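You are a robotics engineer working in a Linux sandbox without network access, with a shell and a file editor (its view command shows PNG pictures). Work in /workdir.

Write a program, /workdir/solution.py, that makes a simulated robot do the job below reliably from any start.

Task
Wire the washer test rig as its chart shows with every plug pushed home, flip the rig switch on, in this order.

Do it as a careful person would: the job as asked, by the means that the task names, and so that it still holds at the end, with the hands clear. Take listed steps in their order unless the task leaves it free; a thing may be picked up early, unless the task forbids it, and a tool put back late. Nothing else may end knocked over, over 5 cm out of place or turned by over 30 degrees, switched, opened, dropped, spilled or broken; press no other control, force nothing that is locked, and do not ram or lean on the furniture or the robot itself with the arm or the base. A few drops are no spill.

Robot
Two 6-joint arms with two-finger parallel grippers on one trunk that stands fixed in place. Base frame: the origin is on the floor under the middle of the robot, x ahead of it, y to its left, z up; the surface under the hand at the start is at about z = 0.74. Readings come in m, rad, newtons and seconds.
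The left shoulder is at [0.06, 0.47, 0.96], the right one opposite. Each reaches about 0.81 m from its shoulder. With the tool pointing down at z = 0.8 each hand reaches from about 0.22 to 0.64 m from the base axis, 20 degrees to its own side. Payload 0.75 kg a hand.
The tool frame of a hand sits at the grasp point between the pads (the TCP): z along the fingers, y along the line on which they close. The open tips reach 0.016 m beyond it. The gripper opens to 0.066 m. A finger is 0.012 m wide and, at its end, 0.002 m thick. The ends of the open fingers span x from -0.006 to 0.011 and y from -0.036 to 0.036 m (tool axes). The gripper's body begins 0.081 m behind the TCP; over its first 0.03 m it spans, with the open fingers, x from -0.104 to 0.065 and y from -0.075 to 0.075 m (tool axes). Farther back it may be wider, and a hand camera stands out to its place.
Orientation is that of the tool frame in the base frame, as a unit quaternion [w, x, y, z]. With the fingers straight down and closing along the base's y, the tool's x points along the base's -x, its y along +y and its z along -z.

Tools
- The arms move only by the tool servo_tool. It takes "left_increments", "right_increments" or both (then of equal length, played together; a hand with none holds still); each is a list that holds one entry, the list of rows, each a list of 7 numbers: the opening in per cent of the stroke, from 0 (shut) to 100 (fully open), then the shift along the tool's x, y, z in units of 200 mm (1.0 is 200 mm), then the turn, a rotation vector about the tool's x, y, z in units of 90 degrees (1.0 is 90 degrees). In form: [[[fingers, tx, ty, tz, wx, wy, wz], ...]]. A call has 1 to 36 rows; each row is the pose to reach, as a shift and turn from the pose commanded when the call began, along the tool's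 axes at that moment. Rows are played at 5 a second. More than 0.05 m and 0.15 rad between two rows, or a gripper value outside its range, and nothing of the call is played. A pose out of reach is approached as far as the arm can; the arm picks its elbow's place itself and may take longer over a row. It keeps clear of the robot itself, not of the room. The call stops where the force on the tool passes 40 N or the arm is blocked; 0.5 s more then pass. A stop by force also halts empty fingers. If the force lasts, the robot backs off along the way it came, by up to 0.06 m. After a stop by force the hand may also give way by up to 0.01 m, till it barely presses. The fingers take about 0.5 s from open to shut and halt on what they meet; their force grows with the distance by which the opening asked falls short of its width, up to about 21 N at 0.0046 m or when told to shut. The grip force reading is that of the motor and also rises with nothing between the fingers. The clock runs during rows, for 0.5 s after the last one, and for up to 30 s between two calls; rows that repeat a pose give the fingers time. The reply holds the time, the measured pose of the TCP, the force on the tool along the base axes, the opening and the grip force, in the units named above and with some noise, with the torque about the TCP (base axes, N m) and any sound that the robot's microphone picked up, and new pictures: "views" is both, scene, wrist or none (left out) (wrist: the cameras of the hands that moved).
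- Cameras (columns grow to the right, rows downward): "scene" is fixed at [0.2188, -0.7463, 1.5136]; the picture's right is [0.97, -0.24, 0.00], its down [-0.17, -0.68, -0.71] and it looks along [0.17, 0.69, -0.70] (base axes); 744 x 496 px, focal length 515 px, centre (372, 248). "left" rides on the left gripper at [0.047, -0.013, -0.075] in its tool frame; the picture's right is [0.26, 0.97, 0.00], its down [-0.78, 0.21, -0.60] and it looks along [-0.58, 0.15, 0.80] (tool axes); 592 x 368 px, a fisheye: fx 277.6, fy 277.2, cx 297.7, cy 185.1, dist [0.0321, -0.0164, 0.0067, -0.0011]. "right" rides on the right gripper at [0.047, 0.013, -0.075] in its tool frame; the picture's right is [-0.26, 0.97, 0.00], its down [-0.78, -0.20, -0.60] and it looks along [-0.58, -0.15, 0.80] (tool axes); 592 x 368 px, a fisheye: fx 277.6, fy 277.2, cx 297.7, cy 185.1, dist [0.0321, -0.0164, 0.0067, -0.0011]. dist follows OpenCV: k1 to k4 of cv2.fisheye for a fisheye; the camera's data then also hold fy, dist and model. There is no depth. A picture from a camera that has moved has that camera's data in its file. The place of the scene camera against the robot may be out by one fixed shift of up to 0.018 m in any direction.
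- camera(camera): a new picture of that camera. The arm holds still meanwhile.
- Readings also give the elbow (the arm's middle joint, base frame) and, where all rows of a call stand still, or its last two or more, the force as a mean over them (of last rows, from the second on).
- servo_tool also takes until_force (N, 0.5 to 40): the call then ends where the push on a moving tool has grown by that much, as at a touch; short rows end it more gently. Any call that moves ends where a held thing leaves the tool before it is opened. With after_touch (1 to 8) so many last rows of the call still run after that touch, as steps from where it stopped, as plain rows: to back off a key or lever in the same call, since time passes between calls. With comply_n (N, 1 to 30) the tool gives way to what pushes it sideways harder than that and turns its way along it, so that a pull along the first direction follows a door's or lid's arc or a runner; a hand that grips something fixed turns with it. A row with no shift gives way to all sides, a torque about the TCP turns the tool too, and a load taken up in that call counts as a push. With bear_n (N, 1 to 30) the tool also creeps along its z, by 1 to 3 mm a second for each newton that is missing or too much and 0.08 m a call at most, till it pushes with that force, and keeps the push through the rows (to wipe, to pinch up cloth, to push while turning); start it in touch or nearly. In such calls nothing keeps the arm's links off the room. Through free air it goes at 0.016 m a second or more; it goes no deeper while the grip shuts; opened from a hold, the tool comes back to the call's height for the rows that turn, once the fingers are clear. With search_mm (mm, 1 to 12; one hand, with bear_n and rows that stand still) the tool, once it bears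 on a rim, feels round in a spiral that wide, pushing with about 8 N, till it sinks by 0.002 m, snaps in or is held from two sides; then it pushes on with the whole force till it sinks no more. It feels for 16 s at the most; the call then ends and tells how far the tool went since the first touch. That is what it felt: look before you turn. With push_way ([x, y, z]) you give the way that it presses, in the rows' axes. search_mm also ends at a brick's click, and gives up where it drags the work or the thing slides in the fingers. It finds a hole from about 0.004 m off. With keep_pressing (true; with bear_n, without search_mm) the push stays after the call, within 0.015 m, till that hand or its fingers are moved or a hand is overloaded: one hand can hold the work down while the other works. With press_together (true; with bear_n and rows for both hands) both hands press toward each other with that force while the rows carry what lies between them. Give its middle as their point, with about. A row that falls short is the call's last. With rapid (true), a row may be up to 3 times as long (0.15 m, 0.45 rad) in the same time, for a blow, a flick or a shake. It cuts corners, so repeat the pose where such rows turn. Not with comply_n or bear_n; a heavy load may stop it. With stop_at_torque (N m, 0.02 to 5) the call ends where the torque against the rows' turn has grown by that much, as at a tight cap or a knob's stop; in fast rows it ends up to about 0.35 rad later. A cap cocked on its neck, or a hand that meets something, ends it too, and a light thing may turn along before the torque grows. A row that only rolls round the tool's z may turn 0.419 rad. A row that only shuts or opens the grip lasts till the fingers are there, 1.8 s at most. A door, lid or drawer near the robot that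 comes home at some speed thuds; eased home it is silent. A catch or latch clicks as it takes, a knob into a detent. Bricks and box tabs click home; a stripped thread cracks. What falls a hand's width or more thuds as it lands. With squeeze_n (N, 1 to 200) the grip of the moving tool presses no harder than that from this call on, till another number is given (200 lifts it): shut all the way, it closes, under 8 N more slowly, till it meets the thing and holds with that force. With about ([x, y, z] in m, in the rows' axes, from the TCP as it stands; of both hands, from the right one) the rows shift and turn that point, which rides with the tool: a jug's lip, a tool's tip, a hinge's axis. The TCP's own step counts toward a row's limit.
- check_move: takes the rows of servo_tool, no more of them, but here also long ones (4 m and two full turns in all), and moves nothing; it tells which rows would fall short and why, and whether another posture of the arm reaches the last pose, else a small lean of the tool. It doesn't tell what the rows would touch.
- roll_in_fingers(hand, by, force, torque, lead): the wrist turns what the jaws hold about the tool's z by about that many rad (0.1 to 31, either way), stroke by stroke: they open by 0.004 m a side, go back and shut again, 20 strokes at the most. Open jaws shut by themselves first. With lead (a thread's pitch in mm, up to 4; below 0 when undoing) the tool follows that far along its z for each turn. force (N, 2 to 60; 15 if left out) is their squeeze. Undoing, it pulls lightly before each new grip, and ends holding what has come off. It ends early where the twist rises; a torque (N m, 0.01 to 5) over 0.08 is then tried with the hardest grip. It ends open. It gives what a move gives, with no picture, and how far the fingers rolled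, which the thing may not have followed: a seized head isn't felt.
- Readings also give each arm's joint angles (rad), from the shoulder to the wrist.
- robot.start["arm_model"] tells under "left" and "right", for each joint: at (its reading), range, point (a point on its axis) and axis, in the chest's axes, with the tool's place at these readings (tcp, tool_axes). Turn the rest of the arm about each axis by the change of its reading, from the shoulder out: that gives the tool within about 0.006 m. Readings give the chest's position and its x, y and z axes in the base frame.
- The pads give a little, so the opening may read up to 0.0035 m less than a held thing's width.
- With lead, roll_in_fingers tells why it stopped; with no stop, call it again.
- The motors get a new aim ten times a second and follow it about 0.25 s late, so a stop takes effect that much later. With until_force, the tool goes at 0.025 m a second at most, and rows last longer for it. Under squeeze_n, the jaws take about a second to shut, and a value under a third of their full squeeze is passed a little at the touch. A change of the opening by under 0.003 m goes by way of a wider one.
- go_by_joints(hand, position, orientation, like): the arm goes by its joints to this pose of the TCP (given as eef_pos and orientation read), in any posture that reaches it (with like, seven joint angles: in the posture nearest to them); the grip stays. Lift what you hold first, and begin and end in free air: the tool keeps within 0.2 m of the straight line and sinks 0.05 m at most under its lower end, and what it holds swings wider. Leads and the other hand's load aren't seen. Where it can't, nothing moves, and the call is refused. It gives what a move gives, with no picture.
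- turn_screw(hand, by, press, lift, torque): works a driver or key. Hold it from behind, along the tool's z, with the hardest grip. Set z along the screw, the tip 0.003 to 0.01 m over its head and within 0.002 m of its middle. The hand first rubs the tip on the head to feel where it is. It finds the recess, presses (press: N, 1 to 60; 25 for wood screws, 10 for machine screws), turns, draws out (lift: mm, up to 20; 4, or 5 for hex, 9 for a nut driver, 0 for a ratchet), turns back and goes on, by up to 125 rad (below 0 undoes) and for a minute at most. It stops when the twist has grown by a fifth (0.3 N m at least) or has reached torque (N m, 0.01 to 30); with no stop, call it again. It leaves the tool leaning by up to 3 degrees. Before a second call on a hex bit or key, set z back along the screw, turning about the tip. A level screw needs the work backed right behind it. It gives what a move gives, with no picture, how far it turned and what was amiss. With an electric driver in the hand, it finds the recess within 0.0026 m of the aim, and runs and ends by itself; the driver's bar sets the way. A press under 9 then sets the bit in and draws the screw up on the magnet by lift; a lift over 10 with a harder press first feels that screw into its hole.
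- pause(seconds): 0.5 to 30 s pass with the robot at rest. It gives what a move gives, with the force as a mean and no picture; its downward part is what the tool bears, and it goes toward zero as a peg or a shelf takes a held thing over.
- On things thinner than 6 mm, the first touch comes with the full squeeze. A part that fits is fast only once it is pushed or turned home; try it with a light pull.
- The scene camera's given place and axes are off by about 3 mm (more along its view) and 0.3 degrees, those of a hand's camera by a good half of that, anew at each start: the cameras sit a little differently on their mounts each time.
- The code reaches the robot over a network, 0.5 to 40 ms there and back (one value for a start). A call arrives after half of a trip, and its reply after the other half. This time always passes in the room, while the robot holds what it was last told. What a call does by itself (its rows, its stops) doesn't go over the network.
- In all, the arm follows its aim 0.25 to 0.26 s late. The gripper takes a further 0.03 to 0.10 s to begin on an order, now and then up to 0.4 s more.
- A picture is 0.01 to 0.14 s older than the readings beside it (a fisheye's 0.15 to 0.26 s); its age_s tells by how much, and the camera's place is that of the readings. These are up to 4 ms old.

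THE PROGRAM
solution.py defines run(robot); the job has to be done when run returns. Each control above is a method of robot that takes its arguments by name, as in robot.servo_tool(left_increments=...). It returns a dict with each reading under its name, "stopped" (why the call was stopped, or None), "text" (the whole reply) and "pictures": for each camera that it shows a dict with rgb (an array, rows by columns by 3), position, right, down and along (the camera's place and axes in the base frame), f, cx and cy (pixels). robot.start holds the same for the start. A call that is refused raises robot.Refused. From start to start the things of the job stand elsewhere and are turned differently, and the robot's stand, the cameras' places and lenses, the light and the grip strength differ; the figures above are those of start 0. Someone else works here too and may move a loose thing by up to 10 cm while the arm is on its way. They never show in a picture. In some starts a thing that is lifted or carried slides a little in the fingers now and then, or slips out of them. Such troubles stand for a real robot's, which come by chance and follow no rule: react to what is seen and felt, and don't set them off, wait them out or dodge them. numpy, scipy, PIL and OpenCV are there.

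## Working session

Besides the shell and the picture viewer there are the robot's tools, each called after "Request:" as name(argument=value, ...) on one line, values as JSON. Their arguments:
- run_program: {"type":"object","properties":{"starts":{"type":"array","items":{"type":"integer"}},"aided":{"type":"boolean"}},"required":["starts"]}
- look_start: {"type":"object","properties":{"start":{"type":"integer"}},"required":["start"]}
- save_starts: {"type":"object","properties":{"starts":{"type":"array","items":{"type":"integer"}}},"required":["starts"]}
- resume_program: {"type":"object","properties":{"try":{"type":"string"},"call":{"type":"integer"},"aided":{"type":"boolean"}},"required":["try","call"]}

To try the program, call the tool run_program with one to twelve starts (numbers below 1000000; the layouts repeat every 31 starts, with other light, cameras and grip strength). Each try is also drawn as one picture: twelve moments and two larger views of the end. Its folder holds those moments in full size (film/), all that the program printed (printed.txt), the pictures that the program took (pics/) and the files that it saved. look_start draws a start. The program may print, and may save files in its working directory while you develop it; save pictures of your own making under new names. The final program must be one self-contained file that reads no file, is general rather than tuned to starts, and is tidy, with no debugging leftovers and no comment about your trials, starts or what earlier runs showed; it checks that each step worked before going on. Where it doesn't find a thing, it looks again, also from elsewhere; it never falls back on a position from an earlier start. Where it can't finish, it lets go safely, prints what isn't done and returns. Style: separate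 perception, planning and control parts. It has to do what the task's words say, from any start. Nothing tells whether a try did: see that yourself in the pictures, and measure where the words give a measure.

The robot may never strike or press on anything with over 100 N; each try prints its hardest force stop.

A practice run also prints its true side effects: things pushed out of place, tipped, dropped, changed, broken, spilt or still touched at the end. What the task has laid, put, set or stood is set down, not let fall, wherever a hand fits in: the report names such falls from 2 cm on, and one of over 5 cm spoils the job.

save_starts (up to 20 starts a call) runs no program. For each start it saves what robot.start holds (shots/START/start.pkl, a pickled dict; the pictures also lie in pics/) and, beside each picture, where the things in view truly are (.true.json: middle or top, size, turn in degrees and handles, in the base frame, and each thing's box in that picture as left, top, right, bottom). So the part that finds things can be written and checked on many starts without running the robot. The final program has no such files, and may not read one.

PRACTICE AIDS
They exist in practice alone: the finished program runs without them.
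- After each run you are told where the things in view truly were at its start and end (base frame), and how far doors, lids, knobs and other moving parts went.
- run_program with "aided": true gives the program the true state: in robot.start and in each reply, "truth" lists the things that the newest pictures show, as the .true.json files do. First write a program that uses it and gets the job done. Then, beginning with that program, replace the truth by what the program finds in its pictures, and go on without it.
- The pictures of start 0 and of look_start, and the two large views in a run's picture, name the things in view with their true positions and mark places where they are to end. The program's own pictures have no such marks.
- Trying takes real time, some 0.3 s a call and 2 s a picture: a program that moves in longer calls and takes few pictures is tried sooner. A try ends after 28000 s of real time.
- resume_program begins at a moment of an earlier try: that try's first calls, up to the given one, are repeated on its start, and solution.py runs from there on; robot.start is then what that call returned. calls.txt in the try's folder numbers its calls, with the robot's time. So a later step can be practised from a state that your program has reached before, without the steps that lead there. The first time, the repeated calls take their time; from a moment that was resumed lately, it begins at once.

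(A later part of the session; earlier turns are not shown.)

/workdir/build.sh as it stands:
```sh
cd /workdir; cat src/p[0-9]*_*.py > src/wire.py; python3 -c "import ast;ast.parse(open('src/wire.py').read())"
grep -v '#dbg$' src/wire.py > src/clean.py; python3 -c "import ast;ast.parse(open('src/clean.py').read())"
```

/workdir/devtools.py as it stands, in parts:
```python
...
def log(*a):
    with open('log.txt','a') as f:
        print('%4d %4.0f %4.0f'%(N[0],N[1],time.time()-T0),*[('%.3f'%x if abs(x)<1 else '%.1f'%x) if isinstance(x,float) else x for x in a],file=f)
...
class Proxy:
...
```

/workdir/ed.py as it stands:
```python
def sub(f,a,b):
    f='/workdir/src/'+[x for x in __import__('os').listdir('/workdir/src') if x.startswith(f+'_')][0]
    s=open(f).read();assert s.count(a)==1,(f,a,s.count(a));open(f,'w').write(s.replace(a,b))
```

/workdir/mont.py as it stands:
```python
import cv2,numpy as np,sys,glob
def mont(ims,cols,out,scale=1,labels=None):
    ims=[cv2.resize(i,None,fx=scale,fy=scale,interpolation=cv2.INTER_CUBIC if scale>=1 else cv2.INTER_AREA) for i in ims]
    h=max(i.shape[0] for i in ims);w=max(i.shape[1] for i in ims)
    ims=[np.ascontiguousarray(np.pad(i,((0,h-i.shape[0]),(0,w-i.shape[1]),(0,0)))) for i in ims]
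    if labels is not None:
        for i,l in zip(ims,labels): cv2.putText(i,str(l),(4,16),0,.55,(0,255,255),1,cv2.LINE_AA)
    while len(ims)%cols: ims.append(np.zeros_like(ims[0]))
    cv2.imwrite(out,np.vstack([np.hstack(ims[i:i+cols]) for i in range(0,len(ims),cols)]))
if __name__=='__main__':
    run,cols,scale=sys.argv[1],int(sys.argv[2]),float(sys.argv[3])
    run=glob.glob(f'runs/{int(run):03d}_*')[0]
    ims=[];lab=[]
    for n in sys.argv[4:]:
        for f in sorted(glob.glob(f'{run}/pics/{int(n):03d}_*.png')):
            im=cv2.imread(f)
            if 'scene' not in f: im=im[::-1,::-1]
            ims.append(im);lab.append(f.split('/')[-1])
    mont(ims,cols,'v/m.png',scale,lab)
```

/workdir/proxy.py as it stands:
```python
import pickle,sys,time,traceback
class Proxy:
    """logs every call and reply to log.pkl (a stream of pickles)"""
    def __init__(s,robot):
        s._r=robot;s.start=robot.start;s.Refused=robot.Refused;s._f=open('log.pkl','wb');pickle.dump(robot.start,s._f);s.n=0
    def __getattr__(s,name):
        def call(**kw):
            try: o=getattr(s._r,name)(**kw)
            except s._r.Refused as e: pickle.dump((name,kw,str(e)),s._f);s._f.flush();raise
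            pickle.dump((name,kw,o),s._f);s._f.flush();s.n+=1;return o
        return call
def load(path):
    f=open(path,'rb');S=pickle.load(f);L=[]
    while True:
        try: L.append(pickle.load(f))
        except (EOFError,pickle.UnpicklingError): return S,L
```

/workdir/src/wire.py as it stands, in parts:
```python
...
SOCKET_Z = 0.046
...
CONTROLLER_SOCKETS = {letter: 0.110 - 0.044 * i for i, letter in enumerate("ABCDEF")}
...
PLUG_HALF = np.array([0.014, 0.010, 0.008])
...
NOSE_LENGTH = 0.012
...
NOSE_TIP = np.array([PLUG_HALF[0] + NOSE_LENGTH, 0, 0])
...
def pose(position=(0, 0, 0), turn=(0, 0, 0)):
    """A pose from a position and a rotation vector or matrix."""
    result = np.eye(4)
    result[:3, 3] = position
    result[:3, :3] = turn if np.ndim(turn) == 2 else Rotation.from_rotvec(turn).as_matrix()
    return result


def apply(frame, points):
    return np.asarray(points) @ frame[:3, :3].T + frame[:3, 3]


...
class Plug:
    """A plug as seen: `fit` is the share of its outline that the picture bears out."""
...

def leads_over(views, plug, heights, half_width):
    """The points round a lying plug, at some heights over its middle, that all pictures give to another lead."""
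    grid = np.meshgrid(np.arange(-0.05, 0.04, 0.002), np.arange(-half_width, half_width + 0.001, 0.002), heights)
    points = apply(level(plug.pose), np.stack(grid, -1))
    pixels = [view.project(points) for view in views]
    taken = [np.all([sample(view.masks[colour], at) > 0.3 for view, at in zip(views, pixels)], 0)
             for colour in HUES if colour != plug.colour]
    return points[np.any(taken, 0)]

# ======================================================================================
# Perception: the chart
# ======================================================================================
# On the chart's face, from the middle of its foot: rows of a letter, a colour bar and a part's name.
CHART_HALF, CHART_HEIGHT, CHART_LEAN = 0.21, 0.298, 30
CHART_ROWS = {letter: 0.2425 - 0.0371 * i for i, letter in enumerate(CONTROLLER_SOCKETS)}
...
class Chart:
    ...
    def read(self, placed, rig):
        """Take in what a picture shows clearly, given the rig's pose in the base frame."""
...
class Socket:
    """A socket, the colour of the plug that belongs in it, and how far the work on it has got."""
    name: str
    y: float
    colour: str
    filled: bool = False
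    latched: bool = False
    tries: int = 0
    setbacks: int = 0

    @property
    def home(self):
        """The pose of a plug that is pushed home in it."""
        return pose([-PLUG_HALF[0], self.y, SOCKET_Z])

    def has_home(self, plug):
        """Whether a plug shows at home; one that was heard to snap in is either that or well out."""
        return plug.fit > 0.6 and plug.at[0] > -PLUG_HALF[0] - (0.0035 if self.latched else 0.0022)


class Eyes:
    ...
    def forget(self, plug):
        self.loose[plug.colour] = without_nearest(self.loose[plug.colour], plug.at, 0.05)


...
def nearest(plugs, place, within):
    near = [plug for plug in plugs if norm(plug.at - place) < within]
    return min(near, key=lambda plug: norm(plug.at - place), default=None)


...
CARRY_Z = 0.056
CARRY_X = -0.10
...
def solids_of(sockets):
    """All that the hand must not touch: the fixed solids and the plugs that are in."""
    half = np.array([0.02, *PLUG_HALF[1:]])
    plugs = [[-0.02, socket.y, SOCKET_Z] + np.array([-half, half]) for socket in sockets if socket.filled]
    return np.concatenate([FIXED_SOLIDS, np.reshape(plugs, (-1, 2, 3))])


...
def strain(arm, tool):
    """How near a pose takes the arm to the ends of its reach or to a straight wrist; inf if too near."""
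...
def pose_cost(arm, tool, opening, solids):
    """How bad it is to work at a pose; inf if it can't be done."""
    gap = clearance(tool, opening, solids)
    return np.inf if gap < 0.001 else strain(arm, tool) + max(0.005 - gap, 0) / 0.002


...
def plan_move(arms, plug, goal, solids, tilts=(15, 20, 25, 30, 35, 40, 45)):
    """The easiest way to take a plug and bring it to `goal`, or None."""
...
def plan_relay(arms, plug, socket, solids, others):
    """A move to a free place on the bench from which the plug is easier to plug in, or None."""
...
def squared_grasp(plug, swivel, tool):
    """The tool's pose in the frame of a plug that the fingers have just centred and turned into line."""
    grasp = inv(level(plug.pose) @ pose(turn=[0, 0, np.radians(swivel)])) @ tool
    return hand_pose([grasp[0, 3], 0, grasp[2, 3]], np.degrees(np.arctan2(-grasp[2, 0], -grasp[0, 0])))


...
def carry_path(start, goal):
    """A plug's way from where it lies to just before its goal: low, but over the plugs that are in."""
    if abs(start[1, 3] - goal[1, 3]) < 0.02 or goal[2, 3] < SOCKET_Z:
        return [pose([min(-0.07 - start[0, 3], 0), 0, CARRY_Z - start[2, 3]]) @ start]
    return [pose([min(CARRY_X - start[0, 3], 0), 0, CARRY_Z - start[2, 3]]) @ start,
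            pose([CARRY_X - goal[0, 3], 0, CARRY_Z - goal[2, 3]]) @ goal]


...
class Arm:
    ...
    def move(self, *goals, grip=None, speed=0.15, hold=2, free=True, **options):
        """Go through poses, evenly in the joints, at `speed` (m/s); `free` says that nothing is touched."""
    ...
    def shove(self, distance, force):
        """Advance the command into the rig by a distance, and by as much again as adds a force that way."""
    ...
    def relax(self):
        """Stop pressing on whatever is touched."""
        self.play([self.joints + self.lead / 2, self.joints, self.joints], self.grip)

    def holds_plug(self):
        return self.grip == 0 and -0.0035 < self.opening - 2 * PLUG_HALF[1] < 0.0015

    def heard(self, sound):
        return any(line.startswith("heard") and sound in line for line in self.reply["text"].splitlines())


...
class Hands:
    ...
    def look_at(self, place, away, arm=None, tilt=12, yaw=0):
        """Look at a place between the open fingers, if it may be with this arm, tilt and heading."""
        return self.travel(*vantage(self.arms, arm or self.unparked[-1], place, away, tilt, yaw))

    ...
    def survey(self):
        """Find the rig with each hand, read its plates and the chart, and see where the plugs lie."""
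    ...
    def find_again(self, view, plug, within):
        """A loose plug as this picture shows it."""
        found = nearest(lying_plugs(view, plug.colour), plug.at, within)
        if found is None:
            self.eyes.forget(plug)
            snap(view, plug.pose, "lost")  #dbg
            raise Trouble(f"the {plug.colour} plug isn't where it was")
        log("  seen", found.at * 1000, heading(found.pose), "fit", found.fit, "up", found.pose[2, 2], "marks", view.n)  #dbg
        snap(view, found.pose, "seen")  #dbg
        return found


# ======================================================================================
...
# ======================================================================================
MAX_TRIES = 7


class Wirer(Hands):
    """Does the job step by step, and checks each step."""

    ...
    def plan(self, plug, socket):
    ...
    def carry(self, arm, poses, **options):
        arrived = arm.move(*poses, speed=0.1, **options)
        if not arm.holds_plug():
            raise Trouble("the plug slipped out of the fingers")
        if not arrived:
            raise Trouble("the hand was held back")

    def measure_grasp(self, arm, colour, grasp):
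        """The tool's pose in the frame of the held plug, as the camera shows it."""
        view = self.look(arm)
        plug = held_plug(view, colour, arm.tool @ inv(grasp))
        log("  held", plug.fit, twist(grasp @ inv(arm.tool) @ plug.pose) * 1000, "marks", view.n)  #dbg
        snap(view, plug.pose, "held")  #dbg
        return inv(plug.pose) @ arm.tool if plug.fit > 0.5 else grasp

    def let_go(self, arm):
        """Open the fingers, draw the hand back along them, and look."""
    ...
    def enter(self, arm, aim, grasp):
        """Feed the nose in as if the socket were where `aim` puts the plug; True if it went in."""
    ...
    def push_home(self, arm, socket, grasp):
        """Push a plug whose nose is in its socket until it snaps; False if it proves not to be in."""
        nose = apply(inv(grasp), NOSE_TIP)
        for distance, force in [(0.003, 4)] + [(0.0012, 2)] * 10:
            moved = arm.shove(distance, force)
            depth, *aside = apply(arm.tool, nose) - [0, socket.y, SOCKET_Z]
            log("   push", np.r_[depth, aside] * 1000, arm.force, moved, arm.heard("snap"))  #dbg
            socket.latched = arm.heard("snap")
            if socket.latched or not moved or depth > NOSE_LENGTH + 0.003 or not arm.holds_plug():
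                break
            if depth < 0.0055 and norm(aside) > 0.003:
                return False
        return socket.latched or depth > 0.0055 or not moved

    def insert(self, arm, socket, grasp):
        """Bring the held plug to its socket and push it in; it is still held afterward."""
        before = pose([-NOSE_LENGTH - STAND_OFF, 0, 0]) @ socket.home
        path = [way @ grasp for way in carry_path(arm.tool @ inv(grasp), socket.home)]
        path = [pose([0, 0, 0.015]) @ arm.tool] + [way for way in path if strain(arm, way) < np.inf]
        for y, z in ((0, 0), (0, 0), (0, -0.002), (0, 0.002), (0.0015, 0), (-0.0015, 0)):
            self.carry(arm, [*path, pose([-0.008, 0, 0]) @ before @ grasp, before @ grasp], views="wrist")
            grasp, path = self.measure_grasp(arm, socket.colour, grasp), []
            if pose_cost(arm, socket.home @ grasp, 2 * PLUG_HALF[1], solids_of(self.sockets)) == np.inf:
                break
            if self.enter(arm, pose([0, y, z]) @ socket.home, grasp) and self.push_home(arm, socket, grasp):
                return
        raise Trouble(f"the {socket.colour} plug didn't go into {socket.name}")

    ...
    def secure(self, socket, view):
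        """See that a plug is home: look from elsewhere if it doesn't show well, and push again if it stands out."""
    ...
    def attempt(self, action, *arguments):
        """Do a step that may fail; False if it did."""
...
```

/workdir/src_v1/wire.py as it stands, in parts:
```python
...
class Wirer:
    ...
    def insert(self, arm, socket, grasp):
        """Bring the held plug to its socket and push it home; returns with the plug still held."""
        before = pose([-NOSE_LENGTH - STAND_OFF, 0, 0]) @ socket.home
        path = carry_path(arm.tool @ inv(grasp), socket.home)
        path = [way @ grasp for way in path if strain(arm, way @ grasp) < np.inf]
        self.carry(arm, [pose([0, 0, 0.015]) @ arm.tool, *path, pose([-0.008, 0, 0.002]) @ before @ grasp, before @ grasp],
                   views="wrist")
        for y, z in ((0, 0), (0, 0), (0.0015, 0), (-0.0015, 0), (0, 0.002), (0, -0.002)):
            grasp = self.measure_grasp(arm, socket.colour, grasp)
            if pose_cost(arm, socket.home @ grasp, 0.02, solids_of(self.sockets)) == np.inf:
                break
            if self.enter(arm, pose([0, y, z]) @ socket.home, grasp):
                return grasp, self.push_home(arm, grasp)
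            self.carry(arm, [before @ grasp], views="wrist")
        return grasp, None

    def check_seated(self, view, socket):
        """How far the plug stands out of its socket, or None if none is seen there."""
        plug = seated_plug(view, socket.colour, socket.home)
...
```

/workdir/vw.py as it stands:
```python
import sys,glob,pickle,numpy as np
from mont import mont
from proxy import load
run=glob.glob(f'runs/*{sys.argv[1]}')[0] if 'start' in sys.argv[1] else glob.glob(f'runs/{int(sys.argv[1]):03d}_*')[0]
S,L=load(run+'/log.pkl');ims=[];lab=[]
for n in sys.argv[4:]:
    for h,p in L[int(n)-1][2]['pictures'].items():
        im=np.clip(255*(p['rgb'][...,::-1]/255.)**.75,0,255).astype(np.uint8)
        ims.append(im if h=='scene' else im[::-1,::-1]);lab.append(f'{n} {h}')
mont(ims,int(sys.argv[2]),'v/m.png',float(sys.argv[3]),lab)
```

```bash
cd /workdir; cat > e1.py <<'EOF'
from ed import sub
sub('p3','''def leads_over(views, plug, heights, half_width):
    """The points round a lying plug, at some heights over its middle, that all pictures give to another lead."""
    grid = np.meshgrid(np.arange(-0.05, 0.04, 0.002), np.arange''','''def leads_over(views, plug, heights, half_width, rear=-0.05):
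    """The points round a lying plug, at some heights over its middle, that all pictures give to another lead."""
    grid = np.meshgrid(np.arange(rear, 0.04, 0.002), np.arange''')
sub('p3','''    return points[np.any(taken, 0)]
''','''    return points[np.any(taken, 0)]


def nose_is_covered(view, plug):
    """Whether another lead lies on or just before a plug's nose, and might be lifted with it."""
    return len(leads_over([view], plug, [0.006], 0.006, rear=0.008)) > 3
''')
sub('p7','''        self.eyes.forget(plug)
        return squared_grasp(plug, plan.swivel, arm.tool)
''','''        self.eyes.forget(plug)
        grasp = squared_grasp(plug, plan.swivel, arm.tool)
        drawn_out = arm.tool @ inv(grasp) @ pose([-0.028, 0, 0.002]) @ grasp
        if nose_is_covered(view, plug) and strain(arm, drawn_out) < np.inf:
            log("  drawn out")  #dbg
            arm.move(drawn_out, speed=0.05, hold=1, free=False)
        return grasp
''')
sub('p7','''        """Push a plug whose nose is in its socket until it snaps; False if it proves not to be in."""
        nose = apply(inv(grasp), NOSE_TIP)
        for distance, force in [(0.003, 4)] + [(0.0012, 2)] * 10:
            moved = arm.shove(distance, force)
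            depth, *aside = apply(arm.tool, nose) - [0, socket.y, SOCKET_Z]
            log("   push", np.r_[depth, aside] * 1000, arm.force, moved, arm.heard("snap"))  #dbg
            socket.latched = arm.heard("snap")
            if socket.latched or not moved or depth > NOSE_LENGTH + 0.003 or not arm.holds_plug():
                break
            if depth < 0.0055 and norm(aside) > 0.003:
                return False
        return socket.latched or depth > 0.0055 or not moved
''','''        """Push a plug whose nose is in its socket until it snaps; False if it proves not to be in."""
        nose = apply(inv(grasp), NOSE_TIP)
        for distance, force in [(0.003, 4)] + [(0.0012, 2)] * 10:
            moved = arm.heard("snap") or arm.shove(distance, force)
            depth, *aside = apply(arm.tool, nose) - [0, socket.y, SOCKET_Z]
            log("   push", np.r_[depth, aside] * 1000, arm.force, moved, arm.heard("snap"))  #dbg
            socket.latched = arm.heard("snap")
            if socket.latched or not moved or depth > NOSE_LENGTH + 0.003 or not arm.holds_plug():
                break
            if depth < 0.0055 and norm(aside) > 0.003:
                return False
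        return socket.latched or depth > 0.0055 or not moved
''')
sub('p7','''        path = [way @ grasp for way in carry_path(arm.tool @ inv(grasp), socket.home)]
        path = [pose([0, 0, 0.015]) @ arm.tool] + [way for way in path if strain(arm, way) < np.inf]
        for y, z in ((0, 0), (0, 0), (0, -0.002), (0, 0.002), (0.0015, 0), (-0.0015, 0)):
            self.carry(arm, [*path, pose([-0.008, 0, 0]) @ before @ grasp, before @ grasp], views="wrist")
            grasp, path = self.measure_grasp(arm, socket.colour, grasp), []
            if pose_cost(arm, socket.home @ grasp, 2 * PLUG_HALF[1], solids_of(self.sockets)) == np.inf:
                break
            if self.enter(arm, pose([0, y, z]) @ socket.home, grasp) and self.push_home(arm, socket, grasp):
                return
''','''        path = carry_path(arm.tool @ inv(grasp), socket.home)
        for outward, up in FEED_OFFSETS:
            ways = [way @ grasp for way in (*path, pose([-0.008, 0, 0]) @ before)]
            self.carry(arm, [*(way for way in ways if strain(arm, way) < np.inf), before @ grasp], views="wrist")
            grasp, path = self.measure_grasp(arm, socket.colour, grasp), []
            if pose_cost(arm, socket.home @ grasp, 2 * PLUG_HALF[1], solids_of(self.sockets)) == np.inf:
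                break
            aim = pose([0, arm.side * outward, up]) @ socket.home
            if self.enter(arm, aim, grasp) and self.push_home(arm, socket, grasp):
                if socket.latched or socket.wipes == MAX_WIPES:
                    return
                socket.wipes += 1
                arm.relax()
                path = wiping_path(socket)
''')
sub('p7','MAX_TRIES = 7\n','''MAX_TRIES = 7
MAX_WIPES = 3
# Where one try after another aims a plug's nose: toward the arm's own side, and up.
FEED_OFFSETS = np.array([(0.3, 0.3), (1, 1), (1.5, 2.2), (0, 0), (0, -2), (-1.5, 0)]) / 1000
''')
sub('p4','    setbacks: int = 0\n','    setbacks: int = 0\n    wipes: int = 0\n')
sub('p5','''    if abs(start[1, 3] - goal[1, 3]) < 0.02 or goal[2, 3] < SOCKET_Z:
        return [pose([min(-0.07 - start[0, 3], 0), 0, CARRY_Z - start[2, 3]]) @ start]
    return [pose([min(CARRY_X - start[0, 3], 0), 0, CARRY_Z - start[2, 3]]) @ start,
            pose([CARRY_X - goal[0, 3], 0, CARRY_Z - goal[2, 3]]) @ goal]
''','''    lifted = pose([0, 0, 0.015]) @ start
    if abs(start[1, 3] - goal[1, 3]) < 0.02:
        return [lifted, pose([min(-0.07 - start[0, 3], 0), 0, CARRY_Z - start[2, 3]]) @ start]
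    return [lifted, pose([min(CARRY_X - start[0, 3], 0), 0, CARRY_Z - start[2, 3]]) @ start,
            pose([CARRY_X - goal[0, 3], 0, CARRY_Z - goal[2, 3]]) @ goal]


def wiping_path(socket):
    """A plug's way out of a socket and then down the rig's front, so that its nose takes along a lead that hangs there."""
    nose_tips = ((-0.016, 0), (-0.016, 0.016), (-0.002, 0.016), (-0.002, -0.016), (-0.024, -0.016))
    return [pose([x - NOSE_LENGTH, 0, z]) @ socket.home for x, z in nose_tips]
''')
EOF
python3 e1.py; sh build.sh; cat > t8.py <<'EOF'
import sys;sys.path.insert(0,'src')
from wire import *;import wire
import pickle
rg=pickle.load(open('rigs0.pkl','rb'))
CH=dict(A=('BLUE',.395),B=('RED',.195),C=('PURPLE',-.395),D=('GREEN',.295),E=('ORANGE',-.295),F=('YELLOW',-.195))
for i in (0,3):
    class R: start=pickle.load(open(f'shots/{i}/start.pkl','rb'))
    W=Wirer(R);x0,y0=(rg[i,'left'][0]+rg[i,'right'][0])[:2]/2;W.calibration.values[:2]=x0,y0
    for l,(c,y) in CH.items(): W.sockets+=[Socket(l,CONTROLLER_SOCKETS[l],c,True),Socket(c[0].lower(),y,c,True)]
    for s in W.sockets:
        if s.name not in 'BEgo': continue
        s.filled=False;sol=solids_of(W.sockets)
        for x,dy in ((-.04,0),(-.04,.022),(-.06,.022),(-.08,.022)):
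            out=''
            for yaw in (-90,-60,-30,0,30,60,90):
                p=Plug(s.colour,pose([x,s.y+dy,.008],[0,0,np.radians(yaw)]))
                pl=plan_move(W.arms,p,s.home,sol)
                if pl is None: r=plan_relay(W.arms,p,s,sol,[]);out+=' --' if r is None else ' Re'
                else: out+=' %2d'%pl.tilt
            print(i,s.name,x,dy,out)
        s.filled=True
EOF
time python3 t8.py
```

```text
0 B -0.04 0  -- -- 30 40 30 -- --
0 B -0.04 0.022  -- -- 45 45 25 25 --
0 B -0.06 0.022  Re 30 25 25 25 20 15
0 B -0.08 0.022  25 25 25 25 25 25 20
0 g -0.04 0  40 25 20 20 25 30 40
0 g -0.04 0.022  40 25 20 20 25 30 40
0 g -0.06 0.022  25 25 15 20 25 25 25
0 g -0.08 0.022  25 25 15 20 25 25 25
0 E -0.04 0  -- -- 30 40 30 -- --
0 E -0.04 0.022  -- -- 45 45 25 25 --
0 E -0.06 0.022  Re 35 25 25 25 25 20
0 E -0.08 0.022  Re 20 25 25 25 25 25
0 o -0.04 0  40 30 25 20 20 25 40
0 o -0.04 0.022  40 25 25 20 20 25 40
0 o -0.06 0.022  25 25 25 20 20 25 25
0 o -0.08 0.022  25 25 25 20 15 25 25
3 B -0.04 0  -- -- 30 40 35 -- --
3 B -0.04 0.022  -- -- 45 45 35 30 --
3 B -0.06 0.022  Re 35 30 25 25 30 35
3 B -0.08 0.022  25 25 25 25 25 30 30
3 g -0.04 0  40 40 15 25 25 30 40
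3 g -0.04 0.022  40 35 15 20 25 30 40
3 g -0.06 0.022  25 20 15 20 25 25 25
3 g -0.08 0.022  25 25 15 20 25 25 25
3 E -0.04 0  -- -- 30 40 25 -- --
3 E -0.04 0.022  -- -- 45 45 25 25 --
3 E -0.06 0.022  Re 35 25 25 20 25 20
3 E -0.08 0.022  20 25 25 25 20 20 25
3 o -0.04 0  Re 20 20 15 15 25 --
3 o -0.04 0.022  Re 20 20 15 15 20 --
3 o -0.06 0.022  20 20 20 15 15 20 20
3 o -0.08 0.022  20 20 20 20 15 20 20
real	1m54.761s
user	1m53.150s
sys	0m0.099s
```

```bash
cd /workdir; cp src/wire.py solution.py; cat >> solution.py <<'EOF'


def run(robot):
    w = Wirer(Proxy(robot))
    w.survey()
    for s in w.sockets:
        s.filled = s.latched = s.name in ("D", "A", "DRAIN PUMP")
        s.tries = 0 if s.name == "B" else MAX_TRIES
    w.sockets = [s for s in w.sockets if s.filled or s.name == "B"]
    s = [s for s in w.sockets if s.name == "B"][0]
    w.attempt(w.wire, nearest(w.eyes.loose["RED"], np.array([-.086, .156, .008]), .05), s)
    w.look_at([-.014, .08, .046], .09, tilt=24)
EOF
```

```text
(no output)
```

Request:
resume_program(try="015_start93", call=62)

```text
start 93: the program ran to its end; ended at 189 s after 30 calls; force stops 0; side effects: none; picture: runs/017_start93/film.png
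truly, at the start (base frame, m): blue lead middle [0.305, 0.26, 0.743]; blue plug middle [0.398, 0.042, 0.748], turned -100.0 degrees; blue plug middle [0.464, 0.437, 0.748], turned -100.0 degrees; green lead middle [0.333, 0.226, 0.743]; green plug middle [0.456, 0.101, 0.748], turned -80.0 degrees; green plug middle [0.404, 0.387, 0.748], turned -80.0 degrees; red lead middle [0.362, 0.227, 0.743]; red plug middle [0.452, 0.158, 0.748], turned -75.0 degrees; red plug middle [0.405, 0.331, 0.748], turned -75.0 degrees; yellow lead middle [0.379, -0.247, 0.744]; yellow plug middle [0.452, -0.163, 0.748], turned -94.0 degrees; yellow plug middle [0.447, -0.335, 0.748], turned -90.0 degrees; orange lead middle [0.379, -0.245, 0.744]; orange plug middle [0.472, -0.099, 0.748], turned -88.0 degrees; orange plug middle [0.481, -0.389, 0.748], turned -91.0 degrees; purple lead middle [0.299, -0.266, 0.742]
truly, at the end (base frame, m): blue lead middle [0.377, 0.253, 0.755]; blue plug middle [0.525, 0.11, 0.786], turned -90.0 degrees; blue plug middle [0.526, 0.395, 0.786], turned -90.0 degrees; green lead middle [0.448, 0.144, 0.769]; green plug middle [0.526, -0.022, 0.786], turned -90.0 degrees; green plug middle [0.384, 0.342, 0.748], turned -3.0 degrees; red lead middle [0.426, 0.151, 0.761]; red plug middle [0.526, 0.066, 0.786], turned -90.0 degrees; red plug middle [0.412, 0.29, 0.748], turned -26.0 degrees; yellow lead middle [0.379, -0.247, 0.744]; yellow plug middle [0.452, -0.163, 0.748], turned -94.0 degrees; yellow plug middle [0.447, -0.335, 0.748], turned -90.0 degrees; orange lead middle [0.379, -0.245, 0.744]; orange plug middle [0.472, -0.099, 0.748], turned -88.0 degrees; orange plug middle [0.481, -0.389, 0.748], turned -91.0 degrees; purple lead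 middle [0.299, -0.266, 0.742]
```

```bash
cd /workdir; cut -c1-5,16-120 runs/017_start93/log.txt;  python3 vw.py 017_start93 3 0.8 $(seq 16 30)
```

```text
   4 chart 6 6 0.075
   7 mount [-3.5  0.1  2.1] 0.180
  13 mount [-2.8  2.1  0.4] 0.368
  13 wire RED B [-86.6 156.    7.4] 21.9
  15   seen [-86.3 155.6   6.8] 21.6 fit 0.890 up 1.000 marks 8
  15   plan left 0.050 25 0 0 [-14.  66.  46.]
  16   seen [-87.  155.9   7.8] 22.4 fit 0.963 up 1.000 marks 6
  16   room [19. 19.]
  17    near [-1.5  1.8 -0.8]
  18   down [-0.2 -0.5  0.5] [-5.7  6.   3.4]
  19   shut 19.1
  20   held 0.743 [  0.4   0.4   0.7   5.1 -24.5 -16.2] marks 9
  21    near [-0.1 -0.6  0.3]
  22    feed [ 5.8 -0.2  0.1] [-13.7  12.5   3.7]
  23    push [ 7.2 -0.1  0.3] [-17.9  13.9   2.4] True False
  24    push [ 8.3 -0.2  0.3] [-20.5  14.8   3.6] True False
  25    push [ 8.8 -0.3 -0. ] [-21.9  16.    5.4] True False
  26    push [12.3 -0.1  0.4] [-19.5  14.1   1.4] True True
  29   seated B 0.923 [  0.2  -0.6   0.5 -32.9  13.1   6.8]
```

View /workdir/v/m.png

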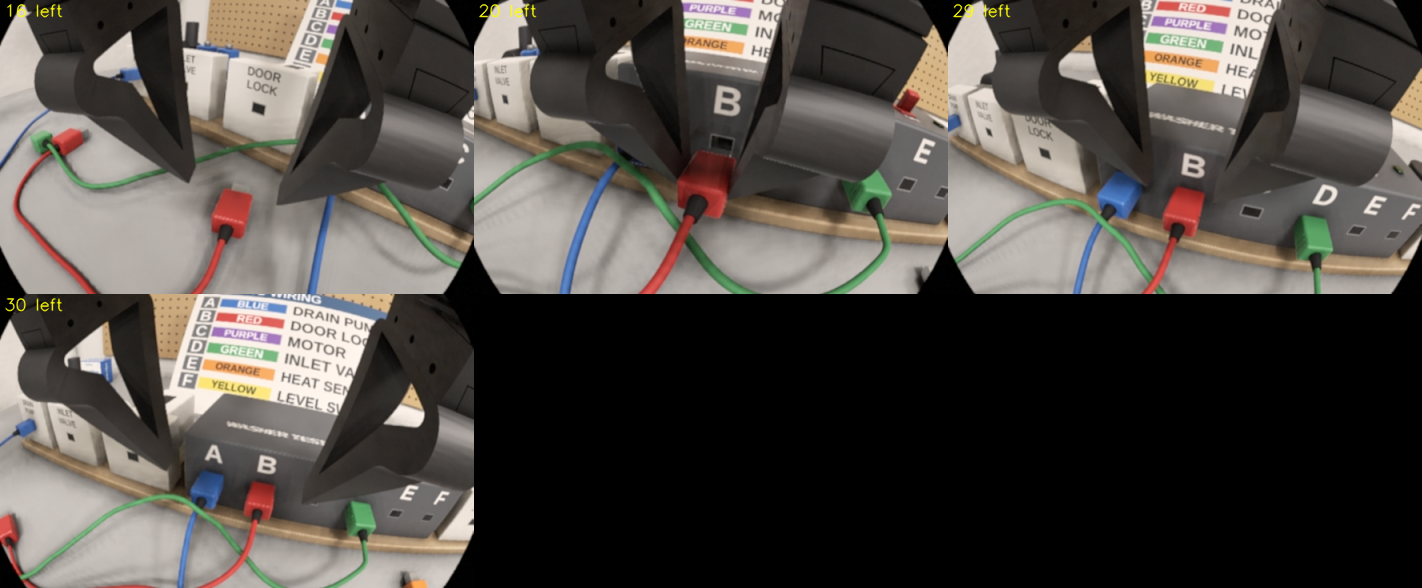

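```bash
cd /workdir; cat > rebuild.py <<'EOF'
"""dev: run an earlier try's own code on its logged replies up to call n, and hand its state to the present code."""
import sys,types,pickle,os
from proxy import load
def rebuild(G,robot,run,n):
    d='/workdir/runs/'+run;S,L=load(d+'/log.pkl');L=L[:n]
    old=types.ModuleType('old');sys.modules['old']=old
    exec(open(d+'/solution.py').read(),old.__dict__)
    old.log=old.snap=lambda *a,**k:None;old.Proxy=lambda r:r
    class Stop(BaseException): pass
    class Fake:
        start=S;Refused=robot.Refused;i=0
        def servo_tool(s,**kw):
            if s.i==n: raise Stop
            s.i+=1;return L[s.i-1][2]
    loc={}
    try: old.run(Fake())
    except Stop:
        tb=sys.exc_info()[2]
        while tb: loc[tb.tb_frame.f_code.co_name]=dict(tb.tb_frame.f_locals);tb=tb.tb_next
    w=loc['run']['wirer']
    for o in [w,w.eyes,w.calibration,*w.arms,*w.sockets,*w.eyes.marks,*w.calibration.chains.values(),*sum(w.eyes.loose.values(),[])]: o.__class__=G[type(o).__name__]
    for a in w.arms: a.robot=robot
    return w,loc
EOF
cp src/wire.py solution.py; cat >> solution.py <<'EOF'


def run(robot):
    from rebuild import rebuild
    w, loc = rebuild(globals(), Proxy(robot), "015_start93", 77)
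    arm, socket, grasp = w.arms[0], loc["wire"]["socket"], loc["wire"]["grasp"]
    arm.grip = 0
    arm.relax()
    global carry_path
    carry_path = lambda a, b: wiping_path(socket)
    w.attempt(w.insert, arm, socket, grasp)
    socket.filled = True
    w.secure(socket, w.let_go(arm))
    w.look_at([-.014, .08, .046], .09, tilt=24)
EOF
```

```text
(no output)
```

Request:
resume_program(try="015_start93", call=77)

```text
start 93: the program crashed; ended at 176 s after 6 calls; force stops 1, the hardest at 40 N; side effects: none; picture: runs/018_start93/film.png
truly, at the start (base frame, m): blue lead middle [0.305, 0.26, 0.743]; blue plug middle [0.398, 0.042, 0.748], turned -100.0 degrees; blue plug middle [0.464, 0.437, 0.748], turned -100.0 degrees; green lead middle [0.333, 0.226, 0.743]; green plug middle [0.456, 0.101, 0.748], turned -80.0 degrees; green plug middle [0.404, 0.387, 0.748], turned -80.0 degrees; red lead middle [0.362, 0.227, 0.743]; red plug middle [0.452, 0.158, 0.748], turned -75.0 degrees; red plug middle [0.405, 0.331, 0.748], turned -75.0 degrees; yellow lead middle [0.379, -0.247, 0.744]; yellow plug middle [0.452, -0.163, 0.748], turned -94.0 degrees; yellow plug middle [0.447, -0.335, 0.748], turned -90.0 degrees; orange lead middle [0.379, -0.245, 0.744]; orange plug middle [0.472, -0.099, 0.748], turned -88.0 degrees; orange plug middle [0.481, -0.389, 0.748], turned -91.0 degrees; purple lead middle [0.299, -0.266, 0.742]
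truly, at the end (base frame, m): blue lead middle [0.378, 0.253, 0.754]; blue plug middle [0.525, 0.11, 0.786], turned -90.0 degrees; blue plug middle [0.526, 0.395, 0.786], turned -90.0 degrees; green lead middle [0.471, 0.13, 0.769]; green plug middle [0.526, -0.022, 0.786], turned -90.0 degrees; green plug middle [0.404, 0.32, 0.749], turned 1.0 degrees; red lead middle [0.415, 0.156, 0.754]; red plug middle [0.503, 0.054, 0.77], turned -99.0 degrees; red plug middle [0.427, 0.292, 0.748], turned -40.0 degrees; yellow lead middle [0.379, -0.247, 0.744]; yellow plug middle [0.452, -0.163, 0.748], turned -94.0 degrees; yellow plug middle [0.447, -0.335, 0.748], turned -90.0 degrees; orange lead middle [0.379, -0.245, 0.744]; orange plug middle [0.472, -0.099, 0.748], turned -88.0 degrees; orange plug middle [0.481, -0.389, 0.748], turned -91.0 degrees; purple lead middle [0.299, -0.266, 0.742]
Setback: the RED plug didn't go into B.
Traceback (most recent call last):
  File "solution.py", line 1907, in run
    w.secure(socket, w.let_go(arm))
    ~~~~~~~~^^^^^^^^^^^^^^^^^^^^^^^
  File "solution.py", line 1783, in secure
    raise Trouble(f"there is no plug in {socket.name}")
<run_path>.Trouble: there is no plug in B
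```

```bash
cd /workdir; cut -c1-5,16-120 runs/018_start93/log.txt;  python3 vw.py 018_start93 3 0.8 $(seq 1 6)
```

```text
   2   held 0.845 [ -0.3   0.1   0.9  -9.4 -24.6   0.6] marks 8
   2 TROUBLE the RED plug didn't go into B
   5   seated B 0.084 [ 0.3 -0.4  0.2 -1.4  0.4  6.9]
   6   seated B 0.069 [ 0.6 -0.1  0.2 -3.1  0.6  0.1]
```

View /workdir/v/m.png

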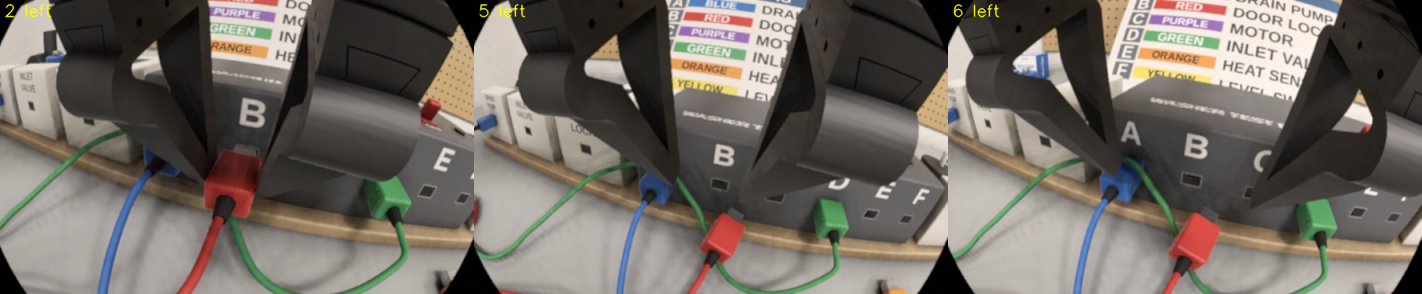

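```bash
cd /workdir; cp src/wire.py solution.py; cat >> solution.py <<'EOF'


def run(robot):
    from rebuild import rebuild
    w, loc = rebuild(globals(), Proxy(robot), "015_start93", 77)
    arm, socket, grasp = w.arms[0], loc["wire"]["socket"], loc["wire"]["grasp"]
    arm.grip, socket.filled = 0, False
    arm.relax()
    global carry_path
    carry_path = lambda a, b: wiping_path(socket)
    w.attempt(w.insert, arm, socket, grasp)
    socket.filled = True
    w.attempt(w.secure, socket, w.let_go(arm))
EOF
```

```text
(no output)
```

Request:
resume_program(try="015_start93", call=77)

```text
start 93: the program ran to its end; ended at 183 s after 12 calls; force stops 1, the hardest at 40 N; side effects: none; picture: runs/019_start93/film.png
truly, at the start (base frame, m): blue lead middle [0.305, 0.26, 0.743]; blue plug middle [0.398, 0.042, 0.748], turned -100.0 degrees; blue plug middle [0.464, 0.437, 0.748], turned -100.0 degrees; green lead middle [0.333, 0.226, 0.743]; green plug middle [0.456, 0.101, 0.748], turned -80.0 degrees; green plug middle [0.404, 0.387, 0.748], turned -80.0 degrees; red lead middle [0.362, 0.227, 0.743]; red plug middle [0.452, 0.158, 0.748], turned -75.0 degrees; red plug middle [0.405, 0.331, 0.748], turned -75.0 degrees; yellow lead middle [0.379, -0.247, 0.744]; yellow plug middle [0.452, -0.163, 0.748], turned -94.0 degrees; yellow plug middle [0.447, -0.335, 0.748], turned -90.0 degrees; orange lead middle [0.379, -0.245, 0.744]; orange plug middle [0.472, -0.099, 0.748], turned -88.0 degrees; orange plug middle [0.481, -0.389, 0.748], turned -91.0 degrees; purple lead middle [0.299, -0.266, 0.742]
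truly, at the end (base frame, m): blue lead middle [0.377, 0.253, 0.754]; blue plug middle [0.525, 0.11, 0.786], turned -90.0 degrees; blue plug middle [0.526, 0.395, 0.786], turned -90.0 degrees; green lead middle [0.47, 0.132, 0.771]; green plug middle [0.526, -0.022, 0.786], turned -90.0 degrees; green plug middle [0.404, 0.32, 0.749], turned 1.0 degrees; red lead middle [0.43, 0.154, 0.76]; red plug middle [0.526, 0.066, 0.786], turned -90.0 degrees; red plug middle [0.427, 0.291, 0.748], turned -34.0 degrees; yellow lead middle [0.379, -0.247, 0.744]; yellow plug middle [0.452, -0.163, 0.748], turned -94.0 degrees; yellow plug middle [0.447, -0.335, 0.748], turned -90.0 degrees; orange lead middle [0.379, -0.245, 0.744]; orange plug middle [0.472, -0.099, 0.748], turned -88.0 degrees; orange plug middle [0.481, -0.389, 0.748], turned -91.0 degrees; purple lead middle [0.299, -0.266, 0.742]
```

```bash
cd /workdir; cut -c1-5,16-120 runs/019_start93/log.txt
```

```text
   2   held 0.873 [ -0.    0.1   0.6  -4.4 -24.4   1.1] marks 9
   3    near [-0.9  0.4 -1.1]
   4    feed [ 4.1 -0.8 -0.7] [-12.3  11.1   3.9]
   5    push [ 7.6 -0.7 -0.7] [-15.5   9.1   6.4] True False
   6    push [ 8.2 -0.7 -0.5] [-22.8  15.6   6. ] True False
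   7    push [ 9.  -0.6 -0.5] [-16.9   8.    4.5] True False
   8    push [10.5 -0.4 -0.5] [-17.1  10.2   2.8] True False
   9    push [12.1 -0.8 -0.4] [-24.5  15.7   3.9] True True
  12   seated B 0.912 [ -0.3  -0.6   0.2  -4.5 -17.8   0.8]
```

```bash
cd /workdir; cp src/wire.py solution.py; rm -f runs/01[01]_*/log.pkl; df -h . | tail -1
```

```text
/dev/vda        252G  4.3G   77G   6% /
```

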